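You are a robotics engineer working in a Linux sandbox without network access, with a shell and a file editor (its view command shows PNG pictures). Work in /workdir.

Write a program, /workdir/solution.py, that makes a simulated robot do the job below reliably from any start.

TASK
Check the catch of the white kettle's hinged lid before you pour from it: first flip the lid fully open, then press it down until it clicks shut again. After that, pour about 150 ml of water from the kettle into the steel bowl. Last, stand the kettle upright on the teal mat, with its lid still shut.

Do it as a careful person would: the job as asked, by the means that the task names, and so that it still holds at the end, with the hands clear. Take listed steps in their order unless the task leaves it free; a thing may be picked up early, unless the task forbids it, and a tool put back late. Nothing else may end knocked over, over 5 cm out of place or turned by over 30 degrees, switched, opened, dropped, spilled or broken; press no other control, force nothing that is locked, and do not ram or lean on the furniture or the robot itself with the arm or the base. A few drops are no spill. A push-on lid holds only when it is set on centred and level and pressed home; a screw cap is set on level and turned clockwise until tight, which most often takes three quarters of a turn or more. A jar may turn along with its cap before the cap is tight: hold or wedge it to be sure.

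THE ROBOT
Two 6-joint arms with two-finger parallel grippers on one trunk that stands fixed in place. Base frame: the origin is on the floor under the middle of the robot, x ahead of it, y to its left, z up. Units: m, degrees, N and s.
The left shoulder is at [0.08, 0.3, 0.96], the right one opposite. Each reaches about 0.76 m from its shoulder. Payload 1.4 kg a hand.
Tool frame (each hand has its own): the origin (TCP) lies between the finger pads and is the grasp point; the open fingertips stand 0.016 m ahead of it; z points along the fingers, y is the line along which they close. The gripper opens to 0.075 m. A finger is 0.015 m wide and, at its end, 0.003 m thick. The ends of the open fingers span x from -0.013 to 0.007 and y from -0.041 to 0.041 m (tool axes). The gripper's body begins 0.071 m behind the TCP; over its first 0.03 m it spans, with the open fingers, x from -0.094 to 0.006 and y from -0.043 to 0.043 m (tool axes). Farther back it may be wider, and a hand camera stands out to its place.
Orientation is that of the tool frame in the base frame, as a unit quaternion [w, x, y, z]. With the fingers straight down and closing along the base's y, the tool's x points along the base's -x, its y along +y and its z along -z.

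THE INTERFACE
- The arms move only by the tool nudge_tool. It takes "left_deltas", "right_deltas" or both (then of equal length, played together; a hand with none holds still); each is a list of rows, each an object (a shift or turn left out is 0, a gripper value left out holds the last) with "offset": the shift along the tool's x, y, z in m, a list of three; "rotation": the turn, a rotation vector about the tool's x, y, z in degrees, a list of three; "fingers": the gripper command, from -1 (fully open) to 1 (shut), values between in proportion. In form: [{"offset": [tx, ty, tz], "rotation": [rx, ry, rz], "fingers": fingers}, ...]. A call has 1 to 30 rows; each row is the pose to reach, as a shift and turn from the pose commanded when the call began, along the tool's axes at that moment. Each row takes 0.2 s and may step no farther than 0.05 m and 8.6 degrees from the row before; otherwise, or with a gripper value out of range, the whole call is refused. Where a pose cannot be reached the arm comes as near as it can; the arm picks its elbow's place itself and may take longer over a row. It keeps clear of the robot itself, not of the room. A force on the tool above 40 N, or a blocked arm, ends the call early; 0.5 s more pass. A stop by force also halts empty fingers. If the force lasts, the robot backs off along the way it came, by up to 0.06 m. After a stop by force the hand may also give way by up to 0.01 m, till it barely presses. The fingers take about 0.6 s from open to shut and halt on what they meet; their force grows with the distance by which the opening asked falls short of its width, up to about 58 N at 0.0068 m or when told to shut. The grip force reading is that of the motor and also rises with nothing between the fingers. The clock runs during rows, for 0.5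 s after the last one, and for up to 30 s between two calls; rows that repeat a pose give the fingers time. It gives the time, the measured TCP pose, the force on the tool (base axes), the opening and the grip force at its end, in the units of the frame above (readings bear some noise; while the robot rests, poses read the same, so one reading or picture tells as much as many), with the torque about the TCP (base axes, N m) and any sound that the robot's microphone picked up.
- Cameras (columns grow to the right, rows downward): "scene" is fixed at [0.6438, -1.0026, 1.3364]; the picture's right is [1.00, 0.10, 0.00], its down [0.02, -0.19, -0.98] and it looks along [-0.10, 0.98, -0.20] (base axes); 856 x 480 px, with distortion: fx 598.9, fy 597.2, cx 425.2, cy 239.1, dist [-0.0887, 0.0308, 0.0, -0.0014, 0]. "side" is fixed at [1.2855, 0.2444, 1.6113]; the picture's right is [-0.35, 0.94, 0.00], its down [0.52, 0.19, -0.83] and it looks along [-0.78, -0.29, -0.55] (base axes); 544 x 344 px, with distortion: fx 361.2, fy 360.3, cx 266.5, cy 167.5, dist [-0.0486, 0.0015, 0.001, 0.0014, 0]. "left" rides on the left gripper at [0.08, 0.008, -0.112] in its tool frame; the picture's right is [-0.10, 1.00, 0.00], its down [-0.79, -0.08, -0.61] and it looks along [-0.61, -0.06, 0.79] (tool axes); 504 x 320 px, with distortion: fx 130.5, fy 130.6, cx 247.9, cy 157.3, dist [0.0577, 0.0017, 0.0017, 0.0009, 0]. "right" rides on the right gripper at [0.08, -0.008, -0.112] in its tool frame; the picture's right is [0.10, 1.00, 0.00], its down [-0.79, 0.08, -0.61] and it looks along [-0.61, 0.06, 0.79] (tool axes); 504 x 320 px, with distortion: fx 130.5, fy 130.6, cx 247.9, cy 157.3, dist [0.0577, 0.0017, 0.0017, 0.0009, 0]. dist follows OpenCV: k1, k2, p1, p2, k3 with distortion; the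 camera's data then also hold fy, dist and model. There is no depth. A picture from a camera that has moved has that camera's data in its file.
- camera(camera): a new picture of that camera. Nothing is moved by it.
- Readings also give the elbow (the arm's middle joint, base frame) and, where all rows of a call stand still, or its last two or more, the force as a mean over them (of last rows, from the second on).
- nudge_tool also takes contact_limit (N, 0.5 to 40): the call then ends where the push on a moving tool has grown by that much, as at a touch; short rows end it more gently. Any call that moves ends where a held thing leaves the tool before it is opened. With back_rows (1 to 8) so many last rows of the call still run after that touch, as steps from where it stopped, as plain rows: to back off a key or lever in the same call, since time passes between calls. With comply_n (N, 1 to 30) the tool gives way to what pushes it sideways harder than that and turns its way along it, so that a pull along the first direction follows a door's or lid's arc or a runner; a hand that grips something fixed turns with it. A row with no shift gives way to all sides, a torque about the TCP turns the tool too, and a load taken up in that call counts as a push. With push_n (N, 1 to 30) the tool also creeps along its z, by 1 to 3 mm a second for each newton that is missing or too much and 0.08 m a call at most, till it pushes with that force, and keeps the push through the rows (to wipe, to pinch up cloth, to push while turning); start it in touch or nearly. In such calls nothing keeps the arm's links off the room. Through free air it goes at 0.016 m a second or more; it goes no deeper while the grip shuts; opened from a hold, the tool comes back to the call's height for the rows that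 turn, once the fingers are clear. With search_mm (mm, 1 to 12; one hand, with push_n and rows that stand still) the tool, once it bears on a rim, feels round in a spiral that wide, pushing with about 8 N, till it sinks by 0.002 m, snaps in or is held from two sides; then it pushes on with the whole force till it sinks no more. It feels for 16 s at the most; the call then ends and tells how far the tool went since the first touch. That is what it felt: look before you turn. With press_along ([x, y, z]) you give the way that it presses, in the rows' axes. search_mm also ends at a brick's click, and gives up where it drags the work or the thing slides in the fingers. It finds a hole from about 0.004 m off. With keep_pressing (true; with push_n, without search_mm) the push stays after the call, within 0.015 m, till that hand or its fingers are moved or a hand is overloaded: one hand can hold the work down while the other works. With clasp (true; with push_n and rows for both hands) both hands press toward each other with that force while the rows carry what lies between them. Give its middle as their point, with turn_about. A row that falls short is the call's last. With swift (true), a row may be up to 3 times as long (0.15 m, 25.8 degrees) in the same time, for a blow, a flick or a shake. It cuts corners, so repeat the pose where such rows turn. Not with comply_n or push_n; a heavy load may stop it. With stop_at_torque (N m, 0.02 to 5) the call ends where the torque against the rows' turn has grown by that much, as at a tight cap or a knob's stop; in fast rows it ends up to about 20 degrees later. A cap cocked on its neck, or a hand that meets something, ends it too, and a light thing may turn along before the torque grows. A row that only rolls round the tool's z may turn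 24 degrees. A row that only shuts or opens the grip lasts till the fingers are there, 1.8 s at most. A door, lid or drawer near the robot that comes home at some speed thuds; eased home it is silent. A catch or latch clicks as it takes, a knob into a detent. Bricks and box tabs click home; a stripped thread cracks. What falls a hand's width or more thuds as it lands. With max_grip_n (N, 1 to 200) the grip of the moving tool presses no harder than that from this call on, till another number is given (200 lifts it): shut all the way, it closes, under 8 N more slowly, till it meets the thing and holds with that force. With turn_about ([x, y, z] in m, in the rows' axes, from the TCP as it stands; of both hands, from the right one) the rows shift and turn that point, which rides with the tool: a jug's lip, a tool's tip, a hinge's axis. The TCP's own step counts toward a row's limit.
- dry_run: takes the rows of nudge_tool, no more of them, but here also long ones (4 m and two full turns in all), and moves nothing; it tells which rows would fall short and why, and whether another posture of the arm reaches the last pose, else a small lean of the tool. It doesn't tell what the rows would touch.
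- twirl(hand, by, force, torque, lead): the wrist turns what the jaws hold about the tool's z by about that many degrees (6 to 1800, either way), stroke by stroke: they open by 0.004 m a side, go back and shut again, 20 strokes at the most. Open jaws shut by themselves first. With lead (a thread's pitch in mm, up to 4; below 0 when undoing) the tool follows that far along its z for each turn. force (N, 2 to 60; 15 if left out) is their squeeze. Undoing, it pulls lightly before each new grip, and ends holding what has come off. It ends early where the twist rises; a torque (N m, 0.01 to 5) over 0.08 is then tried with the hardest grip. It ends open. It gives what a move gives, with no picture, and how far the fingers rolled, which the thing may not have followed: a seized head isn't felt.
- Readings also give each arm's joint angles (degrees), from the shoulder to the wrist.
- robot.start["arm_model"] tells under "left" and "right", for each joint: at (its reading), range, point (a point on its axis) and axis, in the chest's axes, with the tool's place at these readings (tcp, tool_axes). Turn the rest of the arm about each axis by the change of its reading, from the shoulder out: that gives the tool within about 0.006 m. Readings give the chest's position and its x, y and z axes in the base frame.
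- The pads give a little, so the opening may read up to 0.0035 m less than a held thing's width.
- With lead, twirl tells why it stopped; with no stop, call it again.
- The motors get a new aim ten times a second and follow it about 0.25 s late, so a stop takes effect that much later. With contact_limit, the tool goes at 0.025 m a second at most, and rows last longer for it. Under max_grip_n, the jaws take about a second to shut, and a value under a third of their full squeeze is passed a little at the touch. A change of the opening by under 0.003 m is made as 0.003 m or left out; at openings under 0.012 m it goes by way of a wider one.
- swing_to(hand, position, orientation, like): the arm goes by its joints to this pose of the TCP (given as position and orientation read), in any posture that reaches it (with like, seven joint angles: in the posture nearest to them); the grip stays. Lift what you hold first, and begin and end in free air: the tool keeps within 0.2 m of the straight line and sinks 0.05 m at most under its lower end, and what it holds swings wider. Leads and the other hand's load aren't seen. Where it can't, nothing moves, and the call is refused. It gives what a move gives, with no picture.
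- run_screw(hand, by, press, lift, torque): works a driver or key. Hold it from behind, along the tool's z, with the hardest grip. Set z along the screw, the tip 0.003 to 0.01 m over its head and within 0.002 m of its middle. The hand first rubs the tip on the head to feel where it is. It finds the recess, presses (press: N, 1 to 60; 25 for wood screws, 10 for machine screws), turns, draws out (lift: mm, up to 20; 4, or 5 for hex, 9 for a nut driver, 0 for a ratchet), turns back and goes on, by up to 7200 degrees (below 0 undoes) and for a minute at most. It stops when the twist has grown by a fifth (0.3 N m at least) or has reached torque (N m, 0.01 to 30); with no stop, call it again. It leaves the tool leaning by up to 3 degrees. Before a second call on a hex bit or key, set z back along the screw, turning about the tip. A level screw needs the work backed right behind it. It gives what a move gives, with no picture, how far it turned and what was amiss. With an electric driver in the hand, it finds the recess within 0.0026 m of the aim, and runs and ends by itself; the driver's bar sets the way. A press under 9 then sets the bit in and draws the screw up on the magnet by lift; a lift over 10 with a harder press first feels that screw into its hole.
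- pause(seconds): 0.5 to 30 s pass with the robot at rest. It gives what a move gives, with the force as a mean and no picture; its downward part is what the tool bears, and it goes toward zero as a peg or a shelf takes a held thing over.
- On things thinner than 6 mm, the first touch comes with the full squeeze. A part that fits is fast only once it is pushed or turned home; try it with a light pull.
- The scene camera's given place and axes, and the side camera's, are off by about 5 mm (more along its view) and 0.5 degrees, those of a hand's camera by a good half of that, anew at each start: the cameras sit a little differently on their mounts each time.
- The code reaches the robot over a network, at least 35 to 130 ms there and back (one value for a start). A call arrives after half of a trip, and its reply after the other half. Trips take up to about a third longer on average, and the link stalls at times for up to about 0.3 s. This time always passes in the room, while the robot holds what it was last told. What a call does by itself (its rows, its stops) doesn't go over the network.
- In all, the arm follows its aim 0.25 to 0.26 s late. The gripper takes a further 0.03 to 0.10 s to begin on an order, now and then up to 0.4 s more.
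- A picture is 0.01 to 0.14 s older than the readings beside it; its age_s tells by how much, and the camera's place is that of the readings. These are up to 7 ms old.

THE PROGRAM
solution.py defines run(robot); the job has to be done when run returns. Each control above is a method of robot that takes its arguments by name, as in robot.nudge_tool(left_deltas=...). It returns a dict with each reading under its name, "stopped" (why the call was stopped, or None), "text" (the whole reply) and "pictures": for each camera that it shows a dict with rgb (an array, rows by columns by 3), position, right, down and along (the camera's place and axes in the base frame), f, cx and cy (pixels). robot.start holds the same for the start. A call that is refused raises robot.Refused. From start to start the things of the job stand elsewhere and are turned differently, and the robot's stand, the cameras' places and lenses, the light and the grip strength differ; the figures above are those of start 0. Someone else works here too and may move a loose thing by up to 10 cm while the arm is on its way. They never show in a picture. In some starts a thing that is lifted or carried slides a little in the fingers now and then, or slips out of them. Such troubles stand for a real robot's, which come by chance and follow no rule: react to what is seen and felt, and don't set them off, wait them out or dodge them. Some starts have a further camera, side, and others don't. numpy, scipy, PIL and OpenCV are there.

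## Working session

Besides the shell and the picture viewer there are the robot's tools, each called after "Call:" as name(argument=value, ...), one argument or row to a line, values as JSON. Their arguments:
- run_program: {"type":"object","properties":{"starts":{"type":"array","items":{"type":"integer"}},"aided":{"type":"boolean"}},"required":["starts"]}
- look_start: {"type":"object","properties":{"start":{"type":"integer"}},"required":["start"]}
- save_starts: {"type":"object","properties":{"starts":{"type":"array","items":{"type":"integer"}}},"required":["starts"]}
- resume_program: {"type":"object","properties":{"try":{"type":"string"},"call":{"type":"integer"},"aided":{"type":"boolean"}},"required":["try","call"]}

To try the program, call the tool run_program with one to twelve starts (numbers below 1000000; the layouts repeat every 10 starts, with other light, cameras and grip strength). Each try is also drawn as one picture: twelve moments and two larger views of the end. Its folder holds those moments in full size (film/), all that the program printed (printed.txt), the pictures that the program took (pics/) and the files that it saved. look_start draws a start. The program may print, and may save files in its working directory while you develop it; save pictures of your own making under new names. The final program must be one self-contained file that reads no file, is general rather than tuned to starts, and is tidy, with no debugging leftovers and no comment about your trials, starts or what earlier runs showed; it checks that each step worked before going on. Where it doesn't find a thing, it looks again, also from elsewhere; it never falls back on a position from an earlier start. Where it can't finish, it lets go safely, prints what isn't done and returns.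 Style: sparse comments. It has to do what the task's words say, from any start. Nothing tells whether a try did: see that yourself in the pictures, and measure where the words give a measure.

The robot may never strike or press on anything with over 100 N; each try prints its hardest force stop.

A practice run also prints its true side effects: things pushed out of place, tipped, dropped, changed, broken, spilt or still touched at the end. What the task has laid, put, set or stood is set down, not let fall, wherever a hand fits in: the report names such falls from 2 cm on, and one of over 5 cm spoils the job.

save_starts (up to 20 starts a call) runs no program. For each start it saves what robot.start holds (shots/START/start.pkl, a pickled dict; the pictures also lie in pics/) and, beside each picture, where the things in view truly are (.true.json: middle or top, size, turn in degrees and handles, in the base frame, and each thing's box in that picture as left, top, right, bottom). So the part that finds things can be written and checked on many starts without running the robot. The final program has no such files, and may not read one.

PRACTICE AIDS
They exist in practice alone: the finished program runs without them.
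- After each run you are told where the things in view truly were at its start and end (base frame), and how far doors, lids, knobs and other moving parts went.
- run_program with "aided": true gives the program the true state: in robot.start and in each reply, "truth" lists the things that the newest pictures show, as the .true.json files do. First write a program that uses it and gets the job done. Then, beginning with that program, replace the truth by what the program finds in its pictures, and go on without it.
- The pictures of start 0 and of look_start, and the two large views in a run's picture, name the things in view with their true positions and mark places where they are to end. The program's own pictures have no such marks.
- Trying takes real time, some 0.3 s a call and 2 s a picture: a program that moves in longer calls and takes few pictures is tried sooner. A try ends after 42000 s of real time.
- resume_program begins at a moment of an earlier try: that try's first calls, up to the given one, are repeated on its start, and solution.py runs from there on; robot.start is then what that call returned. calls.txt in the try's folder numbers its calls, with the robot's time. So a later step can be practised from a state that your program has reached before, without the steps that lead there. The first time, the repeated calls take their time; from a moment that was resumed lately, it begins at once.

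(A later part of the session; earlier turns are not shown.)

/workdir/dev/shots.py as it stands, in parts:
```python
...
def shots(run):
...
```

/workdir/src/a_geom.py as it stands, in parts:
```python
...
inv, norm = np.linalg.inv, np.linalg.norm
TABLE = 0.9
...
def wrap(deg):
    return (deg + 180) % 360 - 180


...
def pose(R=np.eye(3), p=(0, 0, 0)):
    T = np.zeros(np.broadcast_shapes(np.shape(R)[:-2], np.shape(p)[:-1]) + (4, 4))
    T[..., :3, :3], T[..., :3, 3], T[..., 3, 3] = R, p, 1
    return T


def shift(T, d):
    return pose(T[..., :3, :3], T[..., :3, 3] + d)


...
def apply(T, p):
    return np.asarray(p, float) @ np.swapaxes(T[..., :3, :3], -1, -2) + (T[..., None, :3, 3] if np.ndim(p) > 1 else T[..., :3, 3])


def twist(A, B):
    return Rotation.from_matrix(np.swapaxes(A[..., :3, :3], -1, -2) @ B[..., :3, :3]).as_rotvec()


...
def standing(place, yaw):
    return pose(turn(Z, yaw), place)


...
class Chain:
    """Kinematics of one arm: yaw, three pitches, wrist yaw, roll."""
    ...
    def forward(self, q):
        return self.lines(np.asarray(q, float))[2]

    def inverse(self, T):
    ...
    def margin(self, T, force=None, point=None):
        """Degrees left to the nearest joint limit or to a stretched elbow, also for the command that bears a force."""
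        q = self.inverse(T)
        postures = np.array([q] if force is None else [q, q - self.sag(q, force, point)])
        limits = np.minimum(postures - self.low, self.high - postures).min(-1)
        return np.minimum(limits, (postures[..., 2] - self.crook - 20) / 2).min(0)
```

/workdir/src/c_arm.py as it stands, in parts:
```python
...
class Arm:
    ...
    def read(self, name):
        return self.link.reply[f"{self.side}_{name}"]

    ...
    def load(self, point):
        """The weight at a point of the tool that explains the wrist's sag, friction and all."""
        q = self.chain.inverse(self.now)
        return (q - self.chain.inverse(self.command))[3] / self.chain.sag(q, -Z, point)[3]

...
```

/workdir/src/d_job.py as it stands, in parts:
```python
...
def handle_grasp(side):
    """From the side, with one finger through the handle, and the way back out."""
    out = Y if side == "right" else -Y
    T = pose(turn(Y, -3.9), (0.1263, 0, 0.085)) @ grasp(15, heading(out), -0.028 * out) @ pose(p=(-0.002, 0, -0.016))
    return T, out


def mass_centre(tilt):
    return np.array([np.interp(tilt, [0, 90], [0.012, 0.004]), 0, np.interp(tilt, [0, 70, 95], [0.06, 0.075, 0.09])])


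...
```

```bash
cd /workdir; cat dev/common.py | head -40; cat > dev/t_dq.py <<'EOF'
import sys,pickle; sys.path.insert(0,'/workdir/dev')
for f in ('a_geom.py','b_see.py','c_arm.py','d_job.py'): exec(open('/workdir/src/'+f).read())
from common import *
np.set_printoptions(precision=1,suppress=True,linewidth=200,floatmode='fixed')
def ktrue(truth):
    th={t['name']:t for t in truth or []}
    if 'kettle' not in th or 'kettle lid' not in th or abs(th['kettle lid']['now'])>1: return None
    l,k=th['kettle lid'],th['kettle']; ax=np.array(l['axis'])
    P=np.array([l['centre'],l['pivot'],k['centre'],k['handles'][0],np.array(l['centre'])+0.1*ax]); Q=np.array([(0,0,.199),(.058,0,.199),(.028,0,.098),(.122,0,.113),(0,.1,.199)])
    R=Rotation.align_vectors(P-P.mean(0),Q-Q.mean(0))[0].as_matrix(); return pose(R,P.mean(0)-R@Q.mean(0))
if __name__=='__main__':
  for run in sys.argv[1:]:
    st,_=load(0); S=pickle.load(open(f'/workdir/runs/{run}/shots.pkl','rb')); print(run)
    for s in S[:34]:
        K=ktrue(s['truth'])
        if K is None or s['camera']!='right': continue
        c=Chain(st,s['camera']); T=K@inv(s['K'])@s['tool']; q=c.inverse(s['tool'])
        print(s['n'],s['tag'],q.round(),'dq',wrap(c.inverse(T)-q),'dp',(T-s['tool'])[:3,3]*1000,'dr',np.degrees(s['tool'][:3,:3]@twist(s['tool'],T)),'dK',(K-s['K'])[:3,3]*1000)
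EOF
python3 dev/t_dq.py 026_start100 026_start105 026_start109 026_start107
```

```text
import json,glob,pickle,numpy as np
np.set_printoptions(precision=4,suppress=True,linewidth=170)
def load(s):
    th={}
    for f in glob.glob(f'/workdir/shots/{s}/pics/*.true.json'):
        for t in json.load(open(f))['things']: th[t['name']]=t
    st=pickle.load(open(f'/workdir/shots/{s}/start.pkl','rb'))
    return st,th
def kyaw(th):
    k=th['kettle'];l=th['kettle lid']
    d=np.array(k['handles'][0][:2])-l['centre'][:2]
    return np.degrees(np.arctan2(d[1],d[0]))
026_start100
54 sight [ 65.0  -8.0 116.0  -3.0  95.0   5.0] dq [ 3.1  0.0 -2.7  1.1  3.3  7.1] dp [-17.1  12.1  18.5] dr [ 4.6  4.6 -1.8] dK [-34.6  22.6   1.0]
56 sight [ 55.0  -1.0 133.0 -25.0  84.0  -4.0] dq [ 1.2 -3.1  3.1 -3.7 -1.6  6.2] dp [-20.5   2.7  13.6] dr [6.0 3.6 1.1] dK [-27.2  16.6   5.1]
59 sight [ 58.0  10.0 123.0 -25.0  90.0  -2.0] dq [ 1.9 -1.9  3.5 -5.9  0.3  6.6] dp [-19.2   7.0  12.4] dr [ 6.9  3.1 -0.3] dK [-23.9  16.4   0.8]
64 sight [ 59.0  19.0 112.0 -21.0  89.0  -3.0] dq [ 1.8 -1.8  4.2 -7.6  0.4  6.6] dp [-19.7   8.1  12.9] dr [ 7.5  2.8 -0.5] dK [-24.3  17.5  -2.9]
70 grip [ 58.0  18.0 111.0 -19.0  89.0  -3.0] dq [ 1.9 -2.4  3.9 -5.2 -0.3  5.3] dp [-22.7   6.5  11.2] dr [5.7 2.6 0.5] dK [-25.8  15.8  -1.2]
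125 grip [ 58.0  16.0 104.0  -8.0  89.0  -3.0] dq [ 1.7 -2.6  3.4 -2.9 -1.3  4.7] dp [-23.9   4.8   6.8] dr [4.1 3.1 1.1] dK [-26.9  12.9  -4.5]
132 grip [62.0  5.0 89.0 15.0 90.0  2.0] dq [ 1.8 -2.8  3.1 -2.6 -1.1  5.5] dp [-24.4   3.6   8.8] dr [4.6 3.8 1.1] dK [-29.3  12.8  -3.4]
144 grip [ 40.0  17.0  58.0  29.0 115.0  54.0] dq [  1.2  -6.4  10.4 -10.1  -1.8   3.0] dp [-19.8   6.9  17.7] dr [ 7.1 -3.6  2.5] dK [-9.3 25.3 14.7]
154 grip [ 40.0  13.0  78.0  13.0 115.0  52.0] dq [  1.4  -5.2   8.7 -10.1  -1.5   2.5] dp [-20.1   7.9  16.7] dr [ 6.9 -4.1  2.6] dK [-8.2 25.9 13.6]
171 grip [ 46.0   6.0 110.0  -2.0  45.0 -16.0] dq [ 0.2 -3.1  3.2 -0.9 -4.4  3.1] dp [-25.1  -7.6   6.7] dr [1.5 3.7 3.4] dK [-31.1   2.1  -1.2]
186 sight [ 41.0 -17.0 122.0   7.0  43.0 -13.0] dq [ 1.9 -3.0 -0.2  0.9  0.7  5.7] dp [-19.7   0.2  15.9] dr [ 1.2  3.7 -0.2] dK [-32.8   4.2   6.6]
189 sight [ 34.0  -2.0 130.0  -7.0  34.0 -26.0] dq [ 2.3 -4.5  4.6 -5.7  1.6  8.6] dp [-22.2   2.7  10.4] dr [ 2.1  3.3 -1.5] dK [-26.2   3.3   6.2]
192 sight [ 40.0   4.0 127.0 -11.0  38.0 -24.0] dq [ 1.3 -3.6  3.5 -3.8  0.0  6.8] dp [-19.6  -0.5  11.0] dr [ 1.8  3.6 -0.6] dK [-24.8   1.1   4.8]
195 sight [ 47.0   9.0 123.0 -18.0  45.0 -18.0] dq [ 2.0 -3.2  4.0 -4.9  1.5  7.1] dp [-20.4   1.2  10.7] dr [ 2.2  3.5 -1.4] dK [-25.7   1.4   2.4]
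197 grip [ 47.0  10.0 123.0 -18.0  45.0 -18.0] dq [ 1.4 -3.2  3.9 -4.2 -0.5  5.6] dp [-21.3  -1.5  10.2] dr [2.3 3.1 0.3] dK [-25.9   2.6   3.0]
026_start105
31 sight [ 71.0   2.0 107.0  -3.0 115.0  11.0] dq [-1.3  3.2 -3.1  5.1 -2.3 -8.0] dp [ 10.4  -0.8 -20.4] dr [-10.0  -3.0   3.3] dK [ 21.8 -24.8  -7.6]
34 sight [ 71.0   8.0 121.0 -28.0 117.0  19.0] dq [-1.9  1.4  1.8 -0.4 -5.4 -9.7] dp [  6.4  -7.1 -26.4] dr [-9.0 -4.7  5.3] dK [ 19.9 -12.0  -7.9]
36 sight [ 67.0  14.0 114.0 -25.0 115.0  20.0] dq [-1.3  2.0  0.5  0.6 -4.0 -9.2] dp [  6.3  -4.8 -26.2] dr [-9.0 -3.9  4.6] dK [ 18.4 -12.4  -9.0]
42 sight [ 64.0  23.0 103.0 -23.0 111.0  18.0] dq [-1.0  2.2  0.7 -0.4 -3.5 -9.3] dp [  5.6  -3.5 -26.9] dr [-8.4 -4.4  4.5] dK [ 20.7 -12.8  -8.1]
45 grip [ 65.0  23.0 101.0 -21.0 112.0  19.0] dq [-0.7  2.8 -0.3 -0.0 -2.4 -9.6] dp [  7.5  -1.8 -27.3] dr [-8.9 -4.7  3.8] dK [ 22.4 -13.1  -6.6]
106 grip [ 64.0  23.0  93.0 -11.0 113.0  18.0] dq [-0.6  2.8 -0.3  1.8 -3.0 -8.9] dp [  3.8  -1.8 -32.9] dr [-9.8 -3.0  4.7] dK [ 17.3 -14.0 -12.7]
111 grip [ 66.0  17.0  77.0  16.0 115.0  11.0] dq [-0.5  1.7  0.9  1.7 -3.6 -8.7] dp [  1.3  -0.5 -29.9] dr [-9.6 -2.3  5.8] dK [15.8 -6.5 -8.2]
121 grip [ 48.0  13.0  65.0  22.0 123.0  55.0] dq [ 0.5  1.1  1.8 -0.8 -2.5 -9.6] dp [ -1.3  10.9 -26.8] dr [-10.4  -0.8   4.6] dK [  3.7 -16.6 -20.6]
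131 grip [ 49.0  10.0  81.0  11.0 124.0  55.0] dq [  0.5   1.1   2.5  -2.4  -2.7 -10.4] dp [ -1.8   9.2 -27.8] dr [-10.4  -1.5   5.0] dK [  5.5 -18.7 -21.0]
150 grip [ 46.0   2.0 116.0  -7.0  45.0 -13.0] dq [ -1.8   3.0  -2.4   8.3  -5.6 -12.2] dp [  2.0  -9.1 -23.6] dr [-3.4 -3.6  6.8] dK [  7.5   1.0 -15.5]
026_start109
31 sight [ 53.0   7.0 102.0  -3.0  68.0  -2.0] dq [-1.7  3.5 -3.1  6.2  0.1 -2.5] dp [ 16.8  -6.6 -27.3] dr [-5.8  1.7 -1.0] dK [ 13.0 -25.9 -37.4]
34 sight [ 53.0  14.0 113.0 -27.0  65.0  -0.0] dq [-3.1  3.7 -2.1  4.1 -3.6 -2.2] dp [ 19.1  -9.3 -30.4] dr [-4.4  2.1  0.8] dK [ 15.0 -15.0 -38.0]
36 sight [ 56.0  19.0 107.0 -26.0  70.0  -0.0] dq [-3.2  3.3 -2.7  5.9 -3.9 -2.6] dp [ 19.6 -11.4 -30.8] dr [-5.3  2.0  1.1] dK [ 16.2 -17.3 -36.1]
42 sight [ 58.0  28.0  95.0 -23.0  72.0   0.0] dq [-1.2  3.8 -4.7  7.5  2.4 -0.6] dp [ 21.2  -4.0 -31.3] dr [-6.1  2.6 -3.4] dK [ 14.7 -21.0 -32.5]
48 grip [ 56.0  28.0  97.0 -26.0  67.0  -1.0] dq [-1.8  3.6 -4.6  8.6 -0.6 -2.4] dp [ 18.8  -6.0 -32.0] dr [-6.6  2.1 -0.8] dK [ 15.1 -17.8 -32.6]
105 grip [ 56.0  27.0  90.0 -16.0  67.0  -1.0] dq [-1.9  4.1 -3.6  7.2 -2.0 -1.0] dp [ 14.4  -6.9 -38.7] dr [-6.2  3.9  0.2] dK [  8.3 -16.3 -42.6]
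110 grip [54.0 22.0 72.0 14.0 65.0 -4.0] dq [-1.9  3.5 -1.7  5.1 -2.8 -1.4] dp [ 10.3  -6.8 -36.1] dr [-5.1  3.6  1.2] dK [  5.4 -12.7 -39.2]
120 grip [33.0 26.0 50.0 21.0 80.0 47.0] dq [-0.6  2.6 -0.2  1.5 -0.6 -0.9] dp [ 11.7   1.5 -30.8] dr [-2.7  2.8  0.1] dK [  4.5  -5.5 -29.5]
130 grip [33.0 22.0 70.0  6.0 80.0 46.0] dq [-1.0  2.6  0.7  0.3 -2.1 -1.4] dp [  9.5   0.1 -32.7] dr [-2.6  2.2  1.4] dK [  4.5  -6.6 -31.3]
146 grip [ 43.0  32.0  77.0  14.0  27.0 -28.0] dq [-1.9  6.3 -9.0 16.3 -2.4 -8.7] dp [ 10.2 -12.6 -26.7] dr [-4.8  3.4  2.3] dK [  3.7 -15.6 -35.9]
026_start107
33 sight [ 64.0   1.0 108.0  -5.0  84.0   2.0] dq [-1.1  1.6 -2.1  4.7 -1.9  3.0] dp [  0.9  -1.5 -13.7] dr [-2.6  5.1 -0.1] dK [-14.5  -9.7 -30.5]
36 sight [ 61.0  10.0 120.0 -29.0  81.0  -2.0] dq [-0.5  1.7 -0.4  1.5 -1.0  3.8] dp [ -0.7   0.4 -17.4] dr [-1.1  5.0 -0.4] dK [ -9.4  -2.5 -30.1]
39 sight [ 62.0  16.0 112.0 -27.0  82.0  -2.0] dq [-2.3  1.0 -0.0  2.5 -5.1  2.9] dp [  2.1  -7.1 -18.2] dr [-1.6  5.4  1.9] dK [ -6.0  -5.3 -30.2]
42 sight [ 64.0  27.0  99.0 -24.0  87.0  -1.0] dq [-0.7  1.7 -0.8  2.0 -0.3  4.1] dp [  3.6  -1.4 -18.6] dr [-1.1  5.0 -1.4] dK [ -5.5  -5.9 -27.5]
49 grip [ 63.0  25.0 101.0 -24.0  83.0  -2.0] dq [-0.6  1.5 -0.3  1.8 -0.6  3.6] dp [  0.8  -2.2 -20.0] dr [-1.5  4.9 -0.9] dK [ -6.9  -6.2 -28.7]
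102 grip [ 63.0  24.0  94.0 -13.0  83.0  -3.0] dq [-0.8  1.5  0.4  1.9 -1.9  4.1] dp [ -2.4  -3.4 -25.1] dr [-1.9  6.0 -0.2] dK [-11.2  -6.4 -35.5]
108 grip [64.0 14.0 82.0 12.0 82.0  0.0] dq [-0.9  0.9  1.4  1.4 -2.6  3.8] dp [ -3.6  -2.5 -23.1] dr [-1.8  5.8  0.3] dK [-12.4  -4.8 -32.5]
120 grip [ 48.0  14.0  64.0  25.0 124.0  55.0] dq [-0.8  1.5 -0.2  0.6 -2.5  2.0] dp [  5.9   6.7 -14.3] dr [0.8 2.3 1.2] dK [  0.7   8.7 -14.3]
130 grip [ 48.0  11.0  81.0  13.0 124.0  54.0] dq [-1.0 -0.1  3.0 -2.3 -5.0  0.1] dp [ -0.0   6.4 -15.7] dr [0.5 1.4 3.8] dK [ -1.5   7.2 -15.8]
151 grip [ 49.0  42.0  55.0  39.0  25.0 -43.0] dq [ -1.5   7.6 -13.2  21.1  -3.9  -8.6] dp [ -4.2 -18.8 -13.7] dr [-4.8  5.9  3.5] dK [-17.1 -19.9 -29.6]
166 sight [ 40.0  37.0  51.0  60.0  18.0 -53.0] dq [ -0.5   5.5 -10.9  13.6   0.5  -0.8] dp [-2.6 -8.6 -1.9] dr [-5.2  5.3 -0.5] dK [-18.0 -25.7 -24.7]
168 sight [ 40.0  48.0  50.0  57.0  16.0 -68.0] dq [-0.5  1.5 -1.8  5.5 -0.6  1.7] dp [-5.3 -9.2 -6.3] dr [-3.8  5.7 -0.7] dK [-13.8 -16.5 -21.1]
171 sight [ 43.0  45.0  59.0  43.0  18.0 -59.0] dq [ -1.5  10.3 -19.3  26.6  -1.9 -10.7] dp [  1.1 -15.2  -7.3] dr [-4.7  5.8  2.0] dK [-10.8 -18.8 -24.4]
174 sight [ 50.0  40.0  71.0  15.0  24.0 -38.0] dq [-1.0  1.0 -0.7  5.0 -1.8  2.2] dp [ -2.5 -12.7 -11.2] dr [-4.4  6.1 -0.2] dK [-10.8 -19.1 -28.4]
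179 grip [ 49.0  43.0  64.0  27.0  22.0 -46.0] dq [-1.0  2.2 -3.5  9.7 -2.1 -2.0] dp [ -3.9 -13.9 -10.9] dr [-4.2  5.2  1.0] dK [-12.5 -18.0 -25.8]
187 grip [ 49.0  44.0  52.0  38.0  23.0 -46.0] dq [ -1.4   6.2 -10.8  17.5  -3.6  -5.6] dp [ -3.5 -16.8 -12.9] dr [-4.8  6.2  2.5] dK [-16.7 -20.1 -30.3]
192 grip [ 49.0  39.0  67.0  11.0  22.0 -25.0] dq [-1.3  2.5 -2.9  9.2 -4.3 -1.8] dp [ -3.6 -14.7 -15.7] dr [-4.1  6.0  2.7] dK [-17.7 -17.7 -30.4]
207 sight [ 41.0  36.0  52.0  60.0  18.0 -53.0] dq [ -0.6   6.4 -12.6  15.1   0.5  -1.5] dp [-1.6 -8.7 -2.0] dr [-5.3  5.2 -0.4] dK [-17.3 -26.3 -25.2]
210 sight [ 40.0  43.0  60.0  45.0  16.0 -60.0] dq [-0.7  2.1 -2.8  7.0 -1.1  0.7] dp [-4.1 -9.8 -7.2] dr [-3.7  6.1 -0.3] dK [-13.6 -16.3 -22.4]
214 sight [ 44.0  41.0  66.0  34.0  20.0 -52.0] dq [ -2.1  12.3 -22.8  32.7  -3.4 -16.1] dp [  4.2 -17.2 -10.2] dr [-4.3  5.4  3.9] dK [-10.7 -17.6 -26.0]
218 sight [ 51.0  38.0  75.0   8.0  27.0 -32.0] dq [-1.3  1.4 -1.6  6.9 -2.6  0.2] dp [ -1.4 -14.2 -12.9] dr [-4.3  5.6  0.8] dK [-10.0 -18.7 -28.6]
```

```bash
cd /workdir; cat > dev/t_cal.py <<'EOF'
from t_dq import *
st,_=load(0); rng=np.random.default_rng(0)
SP=np.array([1.5,2.5,2.5,3,3,5])
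def calibrate(c,obs):
    def res(e):
        r=[]
        for tool,K,place in obs:
            T=c.forward(c.inverse(tool)+e)@inv(tool)@K
            r.append(np.r_[(T[:3,3]-place)/[0.008,0.008,0.003],T[:2,2]/0.02])
        return np.r_[np.concatenate(r)/np.sqrt(len(obs)),e/SP]
    e=np.zeros(6)
    for _ in range(2):
        J=np.array([(res(e+d)-res(e))/0.1 for d in np.eye(6)*0.1]).T; e=e-np.linalg.lstsq(J,res(e),rcond=None)[0]
    return e
out={k:[] for k in ('none','const','last','all')}
for run in [100,101,103,104,105,106,107,108,109]:
    S=pickle.load(open(f'/workdir/runs/026_start{run}/shots.pkl','rb'))
    for side in ('right','left'):
        c=Chain(st,side); obs=[]; noise=np.r_[rng.normal(0,0.006,2),0]; k=0
        for s in S:
            K=ktrue(s['truth'])
            if K is None or s['camera']!=side: continue
            grounded=K[2,3]<0.903 and K[2,2]>0.999
            if grounded: obs=obs[-4:]+[(s['tool'],s['K'],np.r_[K[:2,3],TABLE]+noise)]; C=K@inv(s['K']); continue
            if not obs or s['tag']!='grip' or k>4: continue
            k+=1; row=[]
            for name in out:
                if name=='none': P=s['K']
                elif name=='const': P=shift(s['K'],obs[-1][2]-obs[-1][1][:3,3])
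                else: e=calibrate(c,obs[-1:] if name=='last' else obs); P=c.forward(c.inverse(s['tool'])+e)@inv(s['tool'])@s['K']
                err=np.r_[(apply(K,[0,0,.1])-apply(P,[0,0,.1]))*1000,np.degrees(P[:3,:3]@twist(P,K))]; out[name].append(err); row.append(err.round())
            if run in(100,105,109): print(run,side,s['n'],row[0],row[2],row[3],e)
for n,v in out.items(): v=np.array(v); print(n,'mean',v.mean(0),'sd',v.std(0),'max',np.abs(v).max(0))
EOF
cd dev; python3 t_cal.py; cat > /tmp/t.py <<'EOF'
import sys; sys.path.insert(0,'/workdir/dev')
from t_dq import *
st,_=load(0); c=Chain(st,'left'); h,o=handle_grasp('left'); cen=apply(inv(h),mass_centre(0)); print(c.crook,c.upper,c.fore,c.neck,c.wrist,c.base,c.shoulder)
for m in [(.749,.045),(.716,-.019)]:
  for yaw in range(180,250,10):
    K=standing(np.r_[m,0.906],yaw); print(m,yaw,c.inverse(K@shift(h,0.05*Z)),c.margin(K@shift(h,0.05*Z),-10*Z,cen).round(),c.margin(K@shift(h,0.1*Z),-10*Z,cen).round(),c.inverse(K@shift(h,0.08*o+0.015*Z)))
EOF
python3 /tmp/t.py
```

```text
100 right 125 [-22.0   6.0  -4.0   4.0   3.0   1.0] [-9.0 -3.0 -4.0 -1.0 -0.0  1.0] [-10.0  -2.0  -5.0  -1.0  -1.0   2.0] [ 0.9 -1.0  0.3 -2.1 -0.8  6.1]
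100 right 132 [-23.0   5.0  -4.0   5.0   4.0   1.0] [-9.0 -3.0 -3.0 -0.0  0.0  1.0] [-10.0  -2.0  -4.0  -1.0  -0.0   1.0] [ 0.9 -1.0  0.3 -2.1 -0.8  6.1]
100 right 144 [-10.0  17.0   6.0   7.0  -4.0   3.0] [-4.0 -5.0  2.0  0.0 -3.0  2.0] [-4.0 -5.0 -0.0 -1.0 -3.0  2.0] [ 0.9 -1.0  0.3 -2.1 -0.8  6.1]
100 right 154 [-10.0  18.0   5.0   7.0  -4.0   3.0] [-3.0 -5.0  1.0  0.0 -4.0  2.0] [-4.0 -5.0 -1.0 -1.0 -4.0  2.0] [ 0.9 -1.0  0.3 -2.1 -0.8  6.1]
100 right 171 [-25.0  -0.0  -1.0   2.0   4.0   3.0] [-11.0  -6.0  -3.0  -0.0   0.0   3.0] [-13.0  -5.0  -5.0  -0.0  -1.0   3.0] [ 0.9 -1.0  0.3 -2.1 -0.8  6.1]
105 right 106 [ 13.0   4.0 -11.0 -10.0  -3.0   5.0] [ 3.0  5.0 -6.0 -1.0  1.0  2.0] [ 4.0  6.0 -5.0 -1.0  0.0  2.0] [-0.2  1.9  0.4  1.2 -0.5 -7.9]
105 right 111 [ 11.0  10.0 -10.0 -10.0  -2.0   6.0] [-0.0  4.0 -7.0 -1.0  2.0  3.0] [ 1.0  6.0 -6.0 -1.0  1.0  3.0] [-0.2  1.9  0.4  1.2 -0.5 -7.9]
105 right 121 [  8.0  -3.0  -9.0 -10.0  -1.0   5.0] [-3.0  7.0  2.0 -0.0 -0.0  3.0] [-1.0  9.0  2.0 -0.0 -1.0  3.0] [-0.2  1.9  0.4  1.2 -0.5 -7.9]
105 right 131 [  9.0  -4.0  -9.0 -10.0  -1.0   5.0] [-0.0  8.0  1.0 -0.0 -1.0  3.0] [ 2.0  9.0  2.0 -0.0 -2.0  3.0] [-0.2  1.9  0.4  1.2 -0.5 -7.9]
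105 right 150 [  1.0   6.0 -16.0  -3.0  -4.0   7.0] [ -5.0   0.0 -10.0  -2.0   2.0   4.0] [-3.0  1.0 -7.0 -2.0  1.0  4.0] [-0.2  1.9  0.4  1.2 -0.5 -7.9]
105 left 206 [ -6.0   9.0 -23.0   2.0   7.0   0.0] [-6.0 -3.0 -3.0  0.0  1.0 -3.0] [-5.0 -0.0 -6.0  1.0  2.0 -1.0] [-1.7  0.8  0.2  2.0 -1.4  1.4]
105 left 218 [ -4.0  11.0 -33.0   2.0   6.0  -0.0] [ -3.0  -5.0 -12.0   2.0   1.0  -4.0] [ -7.0  -6.0 -10.0   1.0   2.0  -1.0] [-1.7  0.8  0.2  2.0 -1.4  1.4]
109 right 105 [ 15.0  -6.0 -42.0  -6.0   4.0   0.0] [  6.0   5.0 -10.0  -1.0   2.0   2.0] [ 5.0  5.0 -9.0 -1.0  2.0  2.0] [-0.9  2.2 -0.1  3.1  1.2 -1.2]
109 right 110 [ 12.0  -4.0 -40.0  -5.0   4.0   1.0] [ 2.0  6.0 -9.0  0.0  2.0  2.0] [ 1.0  4.0 -9.0 -0.0  2.0  3.0] [-0.9  2.2 -0.1  3.1  1.2 -1.2]
109 right 120 [  8.0  -2.0 -29.0  -3.0   3.0   0.0] [ 4.0 13.0  1.0  2.0 -1.0  2.0] [ 1.0 11.0  2.0  1.0 -1.0  2.0] [-0.9  2.2 -0.1  3.1  1.2 -1.2]
109 right 130 [  9.0  -2.0 -30.0  -3.0   2.0   1.0] [ 6.0 13.0 -1.0  2.0 -2.0  3.0] [ 4.0 11.0 -0.0  1.0 -1.0  3.0] [-0.9  2.2 -0.1  3.1  1.2 -1.2]
109 right 146 [ 10.0  -7.0 -36.0  -5.0   3.0   2.0] [ 3.0  4.0 -4.0 -1.0  1.0  3.0] [ 1.0  3.0 -3.0 -1.0  1.0  4.0] [-0.9  2.2 -0.1  3.1  1.2 -1.2]
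109 left 186 [  3.0   2.0 -17.0   2.0   2.0  -0.0] [ 0.0 -5.0 -4.0 -0.0  0.0 -2.0] [ 1.0 -3.0 -5.0  0.0  1.0 -1.0] [-0.0  1.2 -0.0  1.0  1.6 -0.8]
109 left 196 [  5.0   1.0 -22.0   1.0   3.0   0.0] [ 2.0 -6.0 -5.0  0.0  1.0 -2.0] [ 2.0 -4.0 -5.0  0.0  1.0 -1.0] [-0.0  1.2 -0.0  1.0  1.6 -0.8]
none mean [ -3.2   1.6 -12.8  -1.0   1.0   0.9] sd [ 7.9  6.2 13.0  3.7  3.1  2.7] max [24.5 17.7 42.4 10.4  6.8  6.8]
const mean [ 0.8  3.4 -2.5 -1.0  1.0  0.9] sd [6.2 9.9 5.9 3.7 3.1 2.7] max [17.9 31.0 13.3 10.4  6.8  6.8]
last mean [-1.2  1.1 -4.2  0.0 -0.0  0.6] sd [4.8 5.5 5.2 1.1 1.7 2.7] max [11.5 16.9 14.6  3.8  6.1  7.0]
all mean [-1.8  0.3 -4.9 -0.1  0.1  0.7] sd [4.6 5.3 4.9 1.1 1.7 2.5] max [12.7 16.3 15.2  3.3  6.0  6.2]
13.753486786245949 0.2640265706325782 0.2522906260644657 0.074055244172934 [-0.0 -0.0 -0.2] [0.1 0.3 0.9] [ 0.0 -0.0  0.0]
(0.749, 0.045) 180 [ 11.8  65.8  13.8  65.5  18.4 -49.6] -11.0 -11.0 [  3.9  68.6  13.8  87.0  15.2 -74.9]
(0.749, 0.045) 190 [ 14.5  66.2  13.8  43.9  27.6 -26.7] -12.0 -12.0 [  6.8  54.3  41.5  38.9  21.6 -38.5]
(0.749, 0.045) 200 [ 17.6  57.9  31.7  24.6  39.1 -15.1] -3.0 -12.0 [ 10.5  41.4  68.1   9.0  32.7 -20.5]
(0.749, 0.045) 210 [20.9 54.4 39.5 15.4 51.5 -8.2] 1.0 -12.0 [ 15.0  36.5  78.3  -3.8  46.0 -10.9]
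(0.749, 0.045) 220 [24.1 56.1 37.0 13.5 64.1 -3.4] -0.0 -12.0 [20.0 34.9 82.0 -9.5 60.1 -4.8]
(0.749, 0.045) 230 [27.1 65.4 19.3 20.6 76.5  0.4] -9.0 -12.0 [ 25.0  36.0  80.7 -11.2  74.5  -0.2]
(0.749, 0.045) 240 [29.7 68.9 13.8 22.3 88.7  3.7] -12.0 -12.0 [29.6 39.7 74.7 -9.5 88.6  3.7]
(0.716, -0.019) 180 [ 18.9  65.7  13.8  51.6  23.1 -34.7] -12.0 -12.0 [ 10.9  67.7  13.8  66.0  17.8 -52.1]
(0.716, -0.019) 190 [ 21.8  58.7  29.1  29.8  33.9 -19.4] -4.0 -12.0 [ 14.3  43.8  62.6  17.7  27.4 -27.0]
(0.716, -0.019) 200 [ 25.1  52.6  42.4  16.1  46.0 -10.9] 3.0 -12.0 [ 18.5  36.9  76.9  -0.1  39.9 -14.6]
(0.716, -0.019) 210 [28.4 52.5 43.6 11.6 58.6 -5.4] 3.0 -12.0 [23.4 34.1 82.9 -8.3 53.8 -7.2]
(0.716, -0.019) 220 [31.5 56.2 37.1 12.5 71.2 -1.2] -0.0 -12.0 [ 28.5  34.0  83.7 -11.6  68.3  -2.1]
(0.716, -0.019) 230 [34.3 68.4 13.8 22.9 83.5  2.3] -12.0 -12.0 [ 33.4  36.5  79.9 -11.4  82.6   2.1]
(0.716, -0.019) 240 [36.6 69.2 13.8 22.1 95.4  5.5] -12.0 -12.0 [37.6 41.7 71.3 -8.0 96.4  5.8]
```

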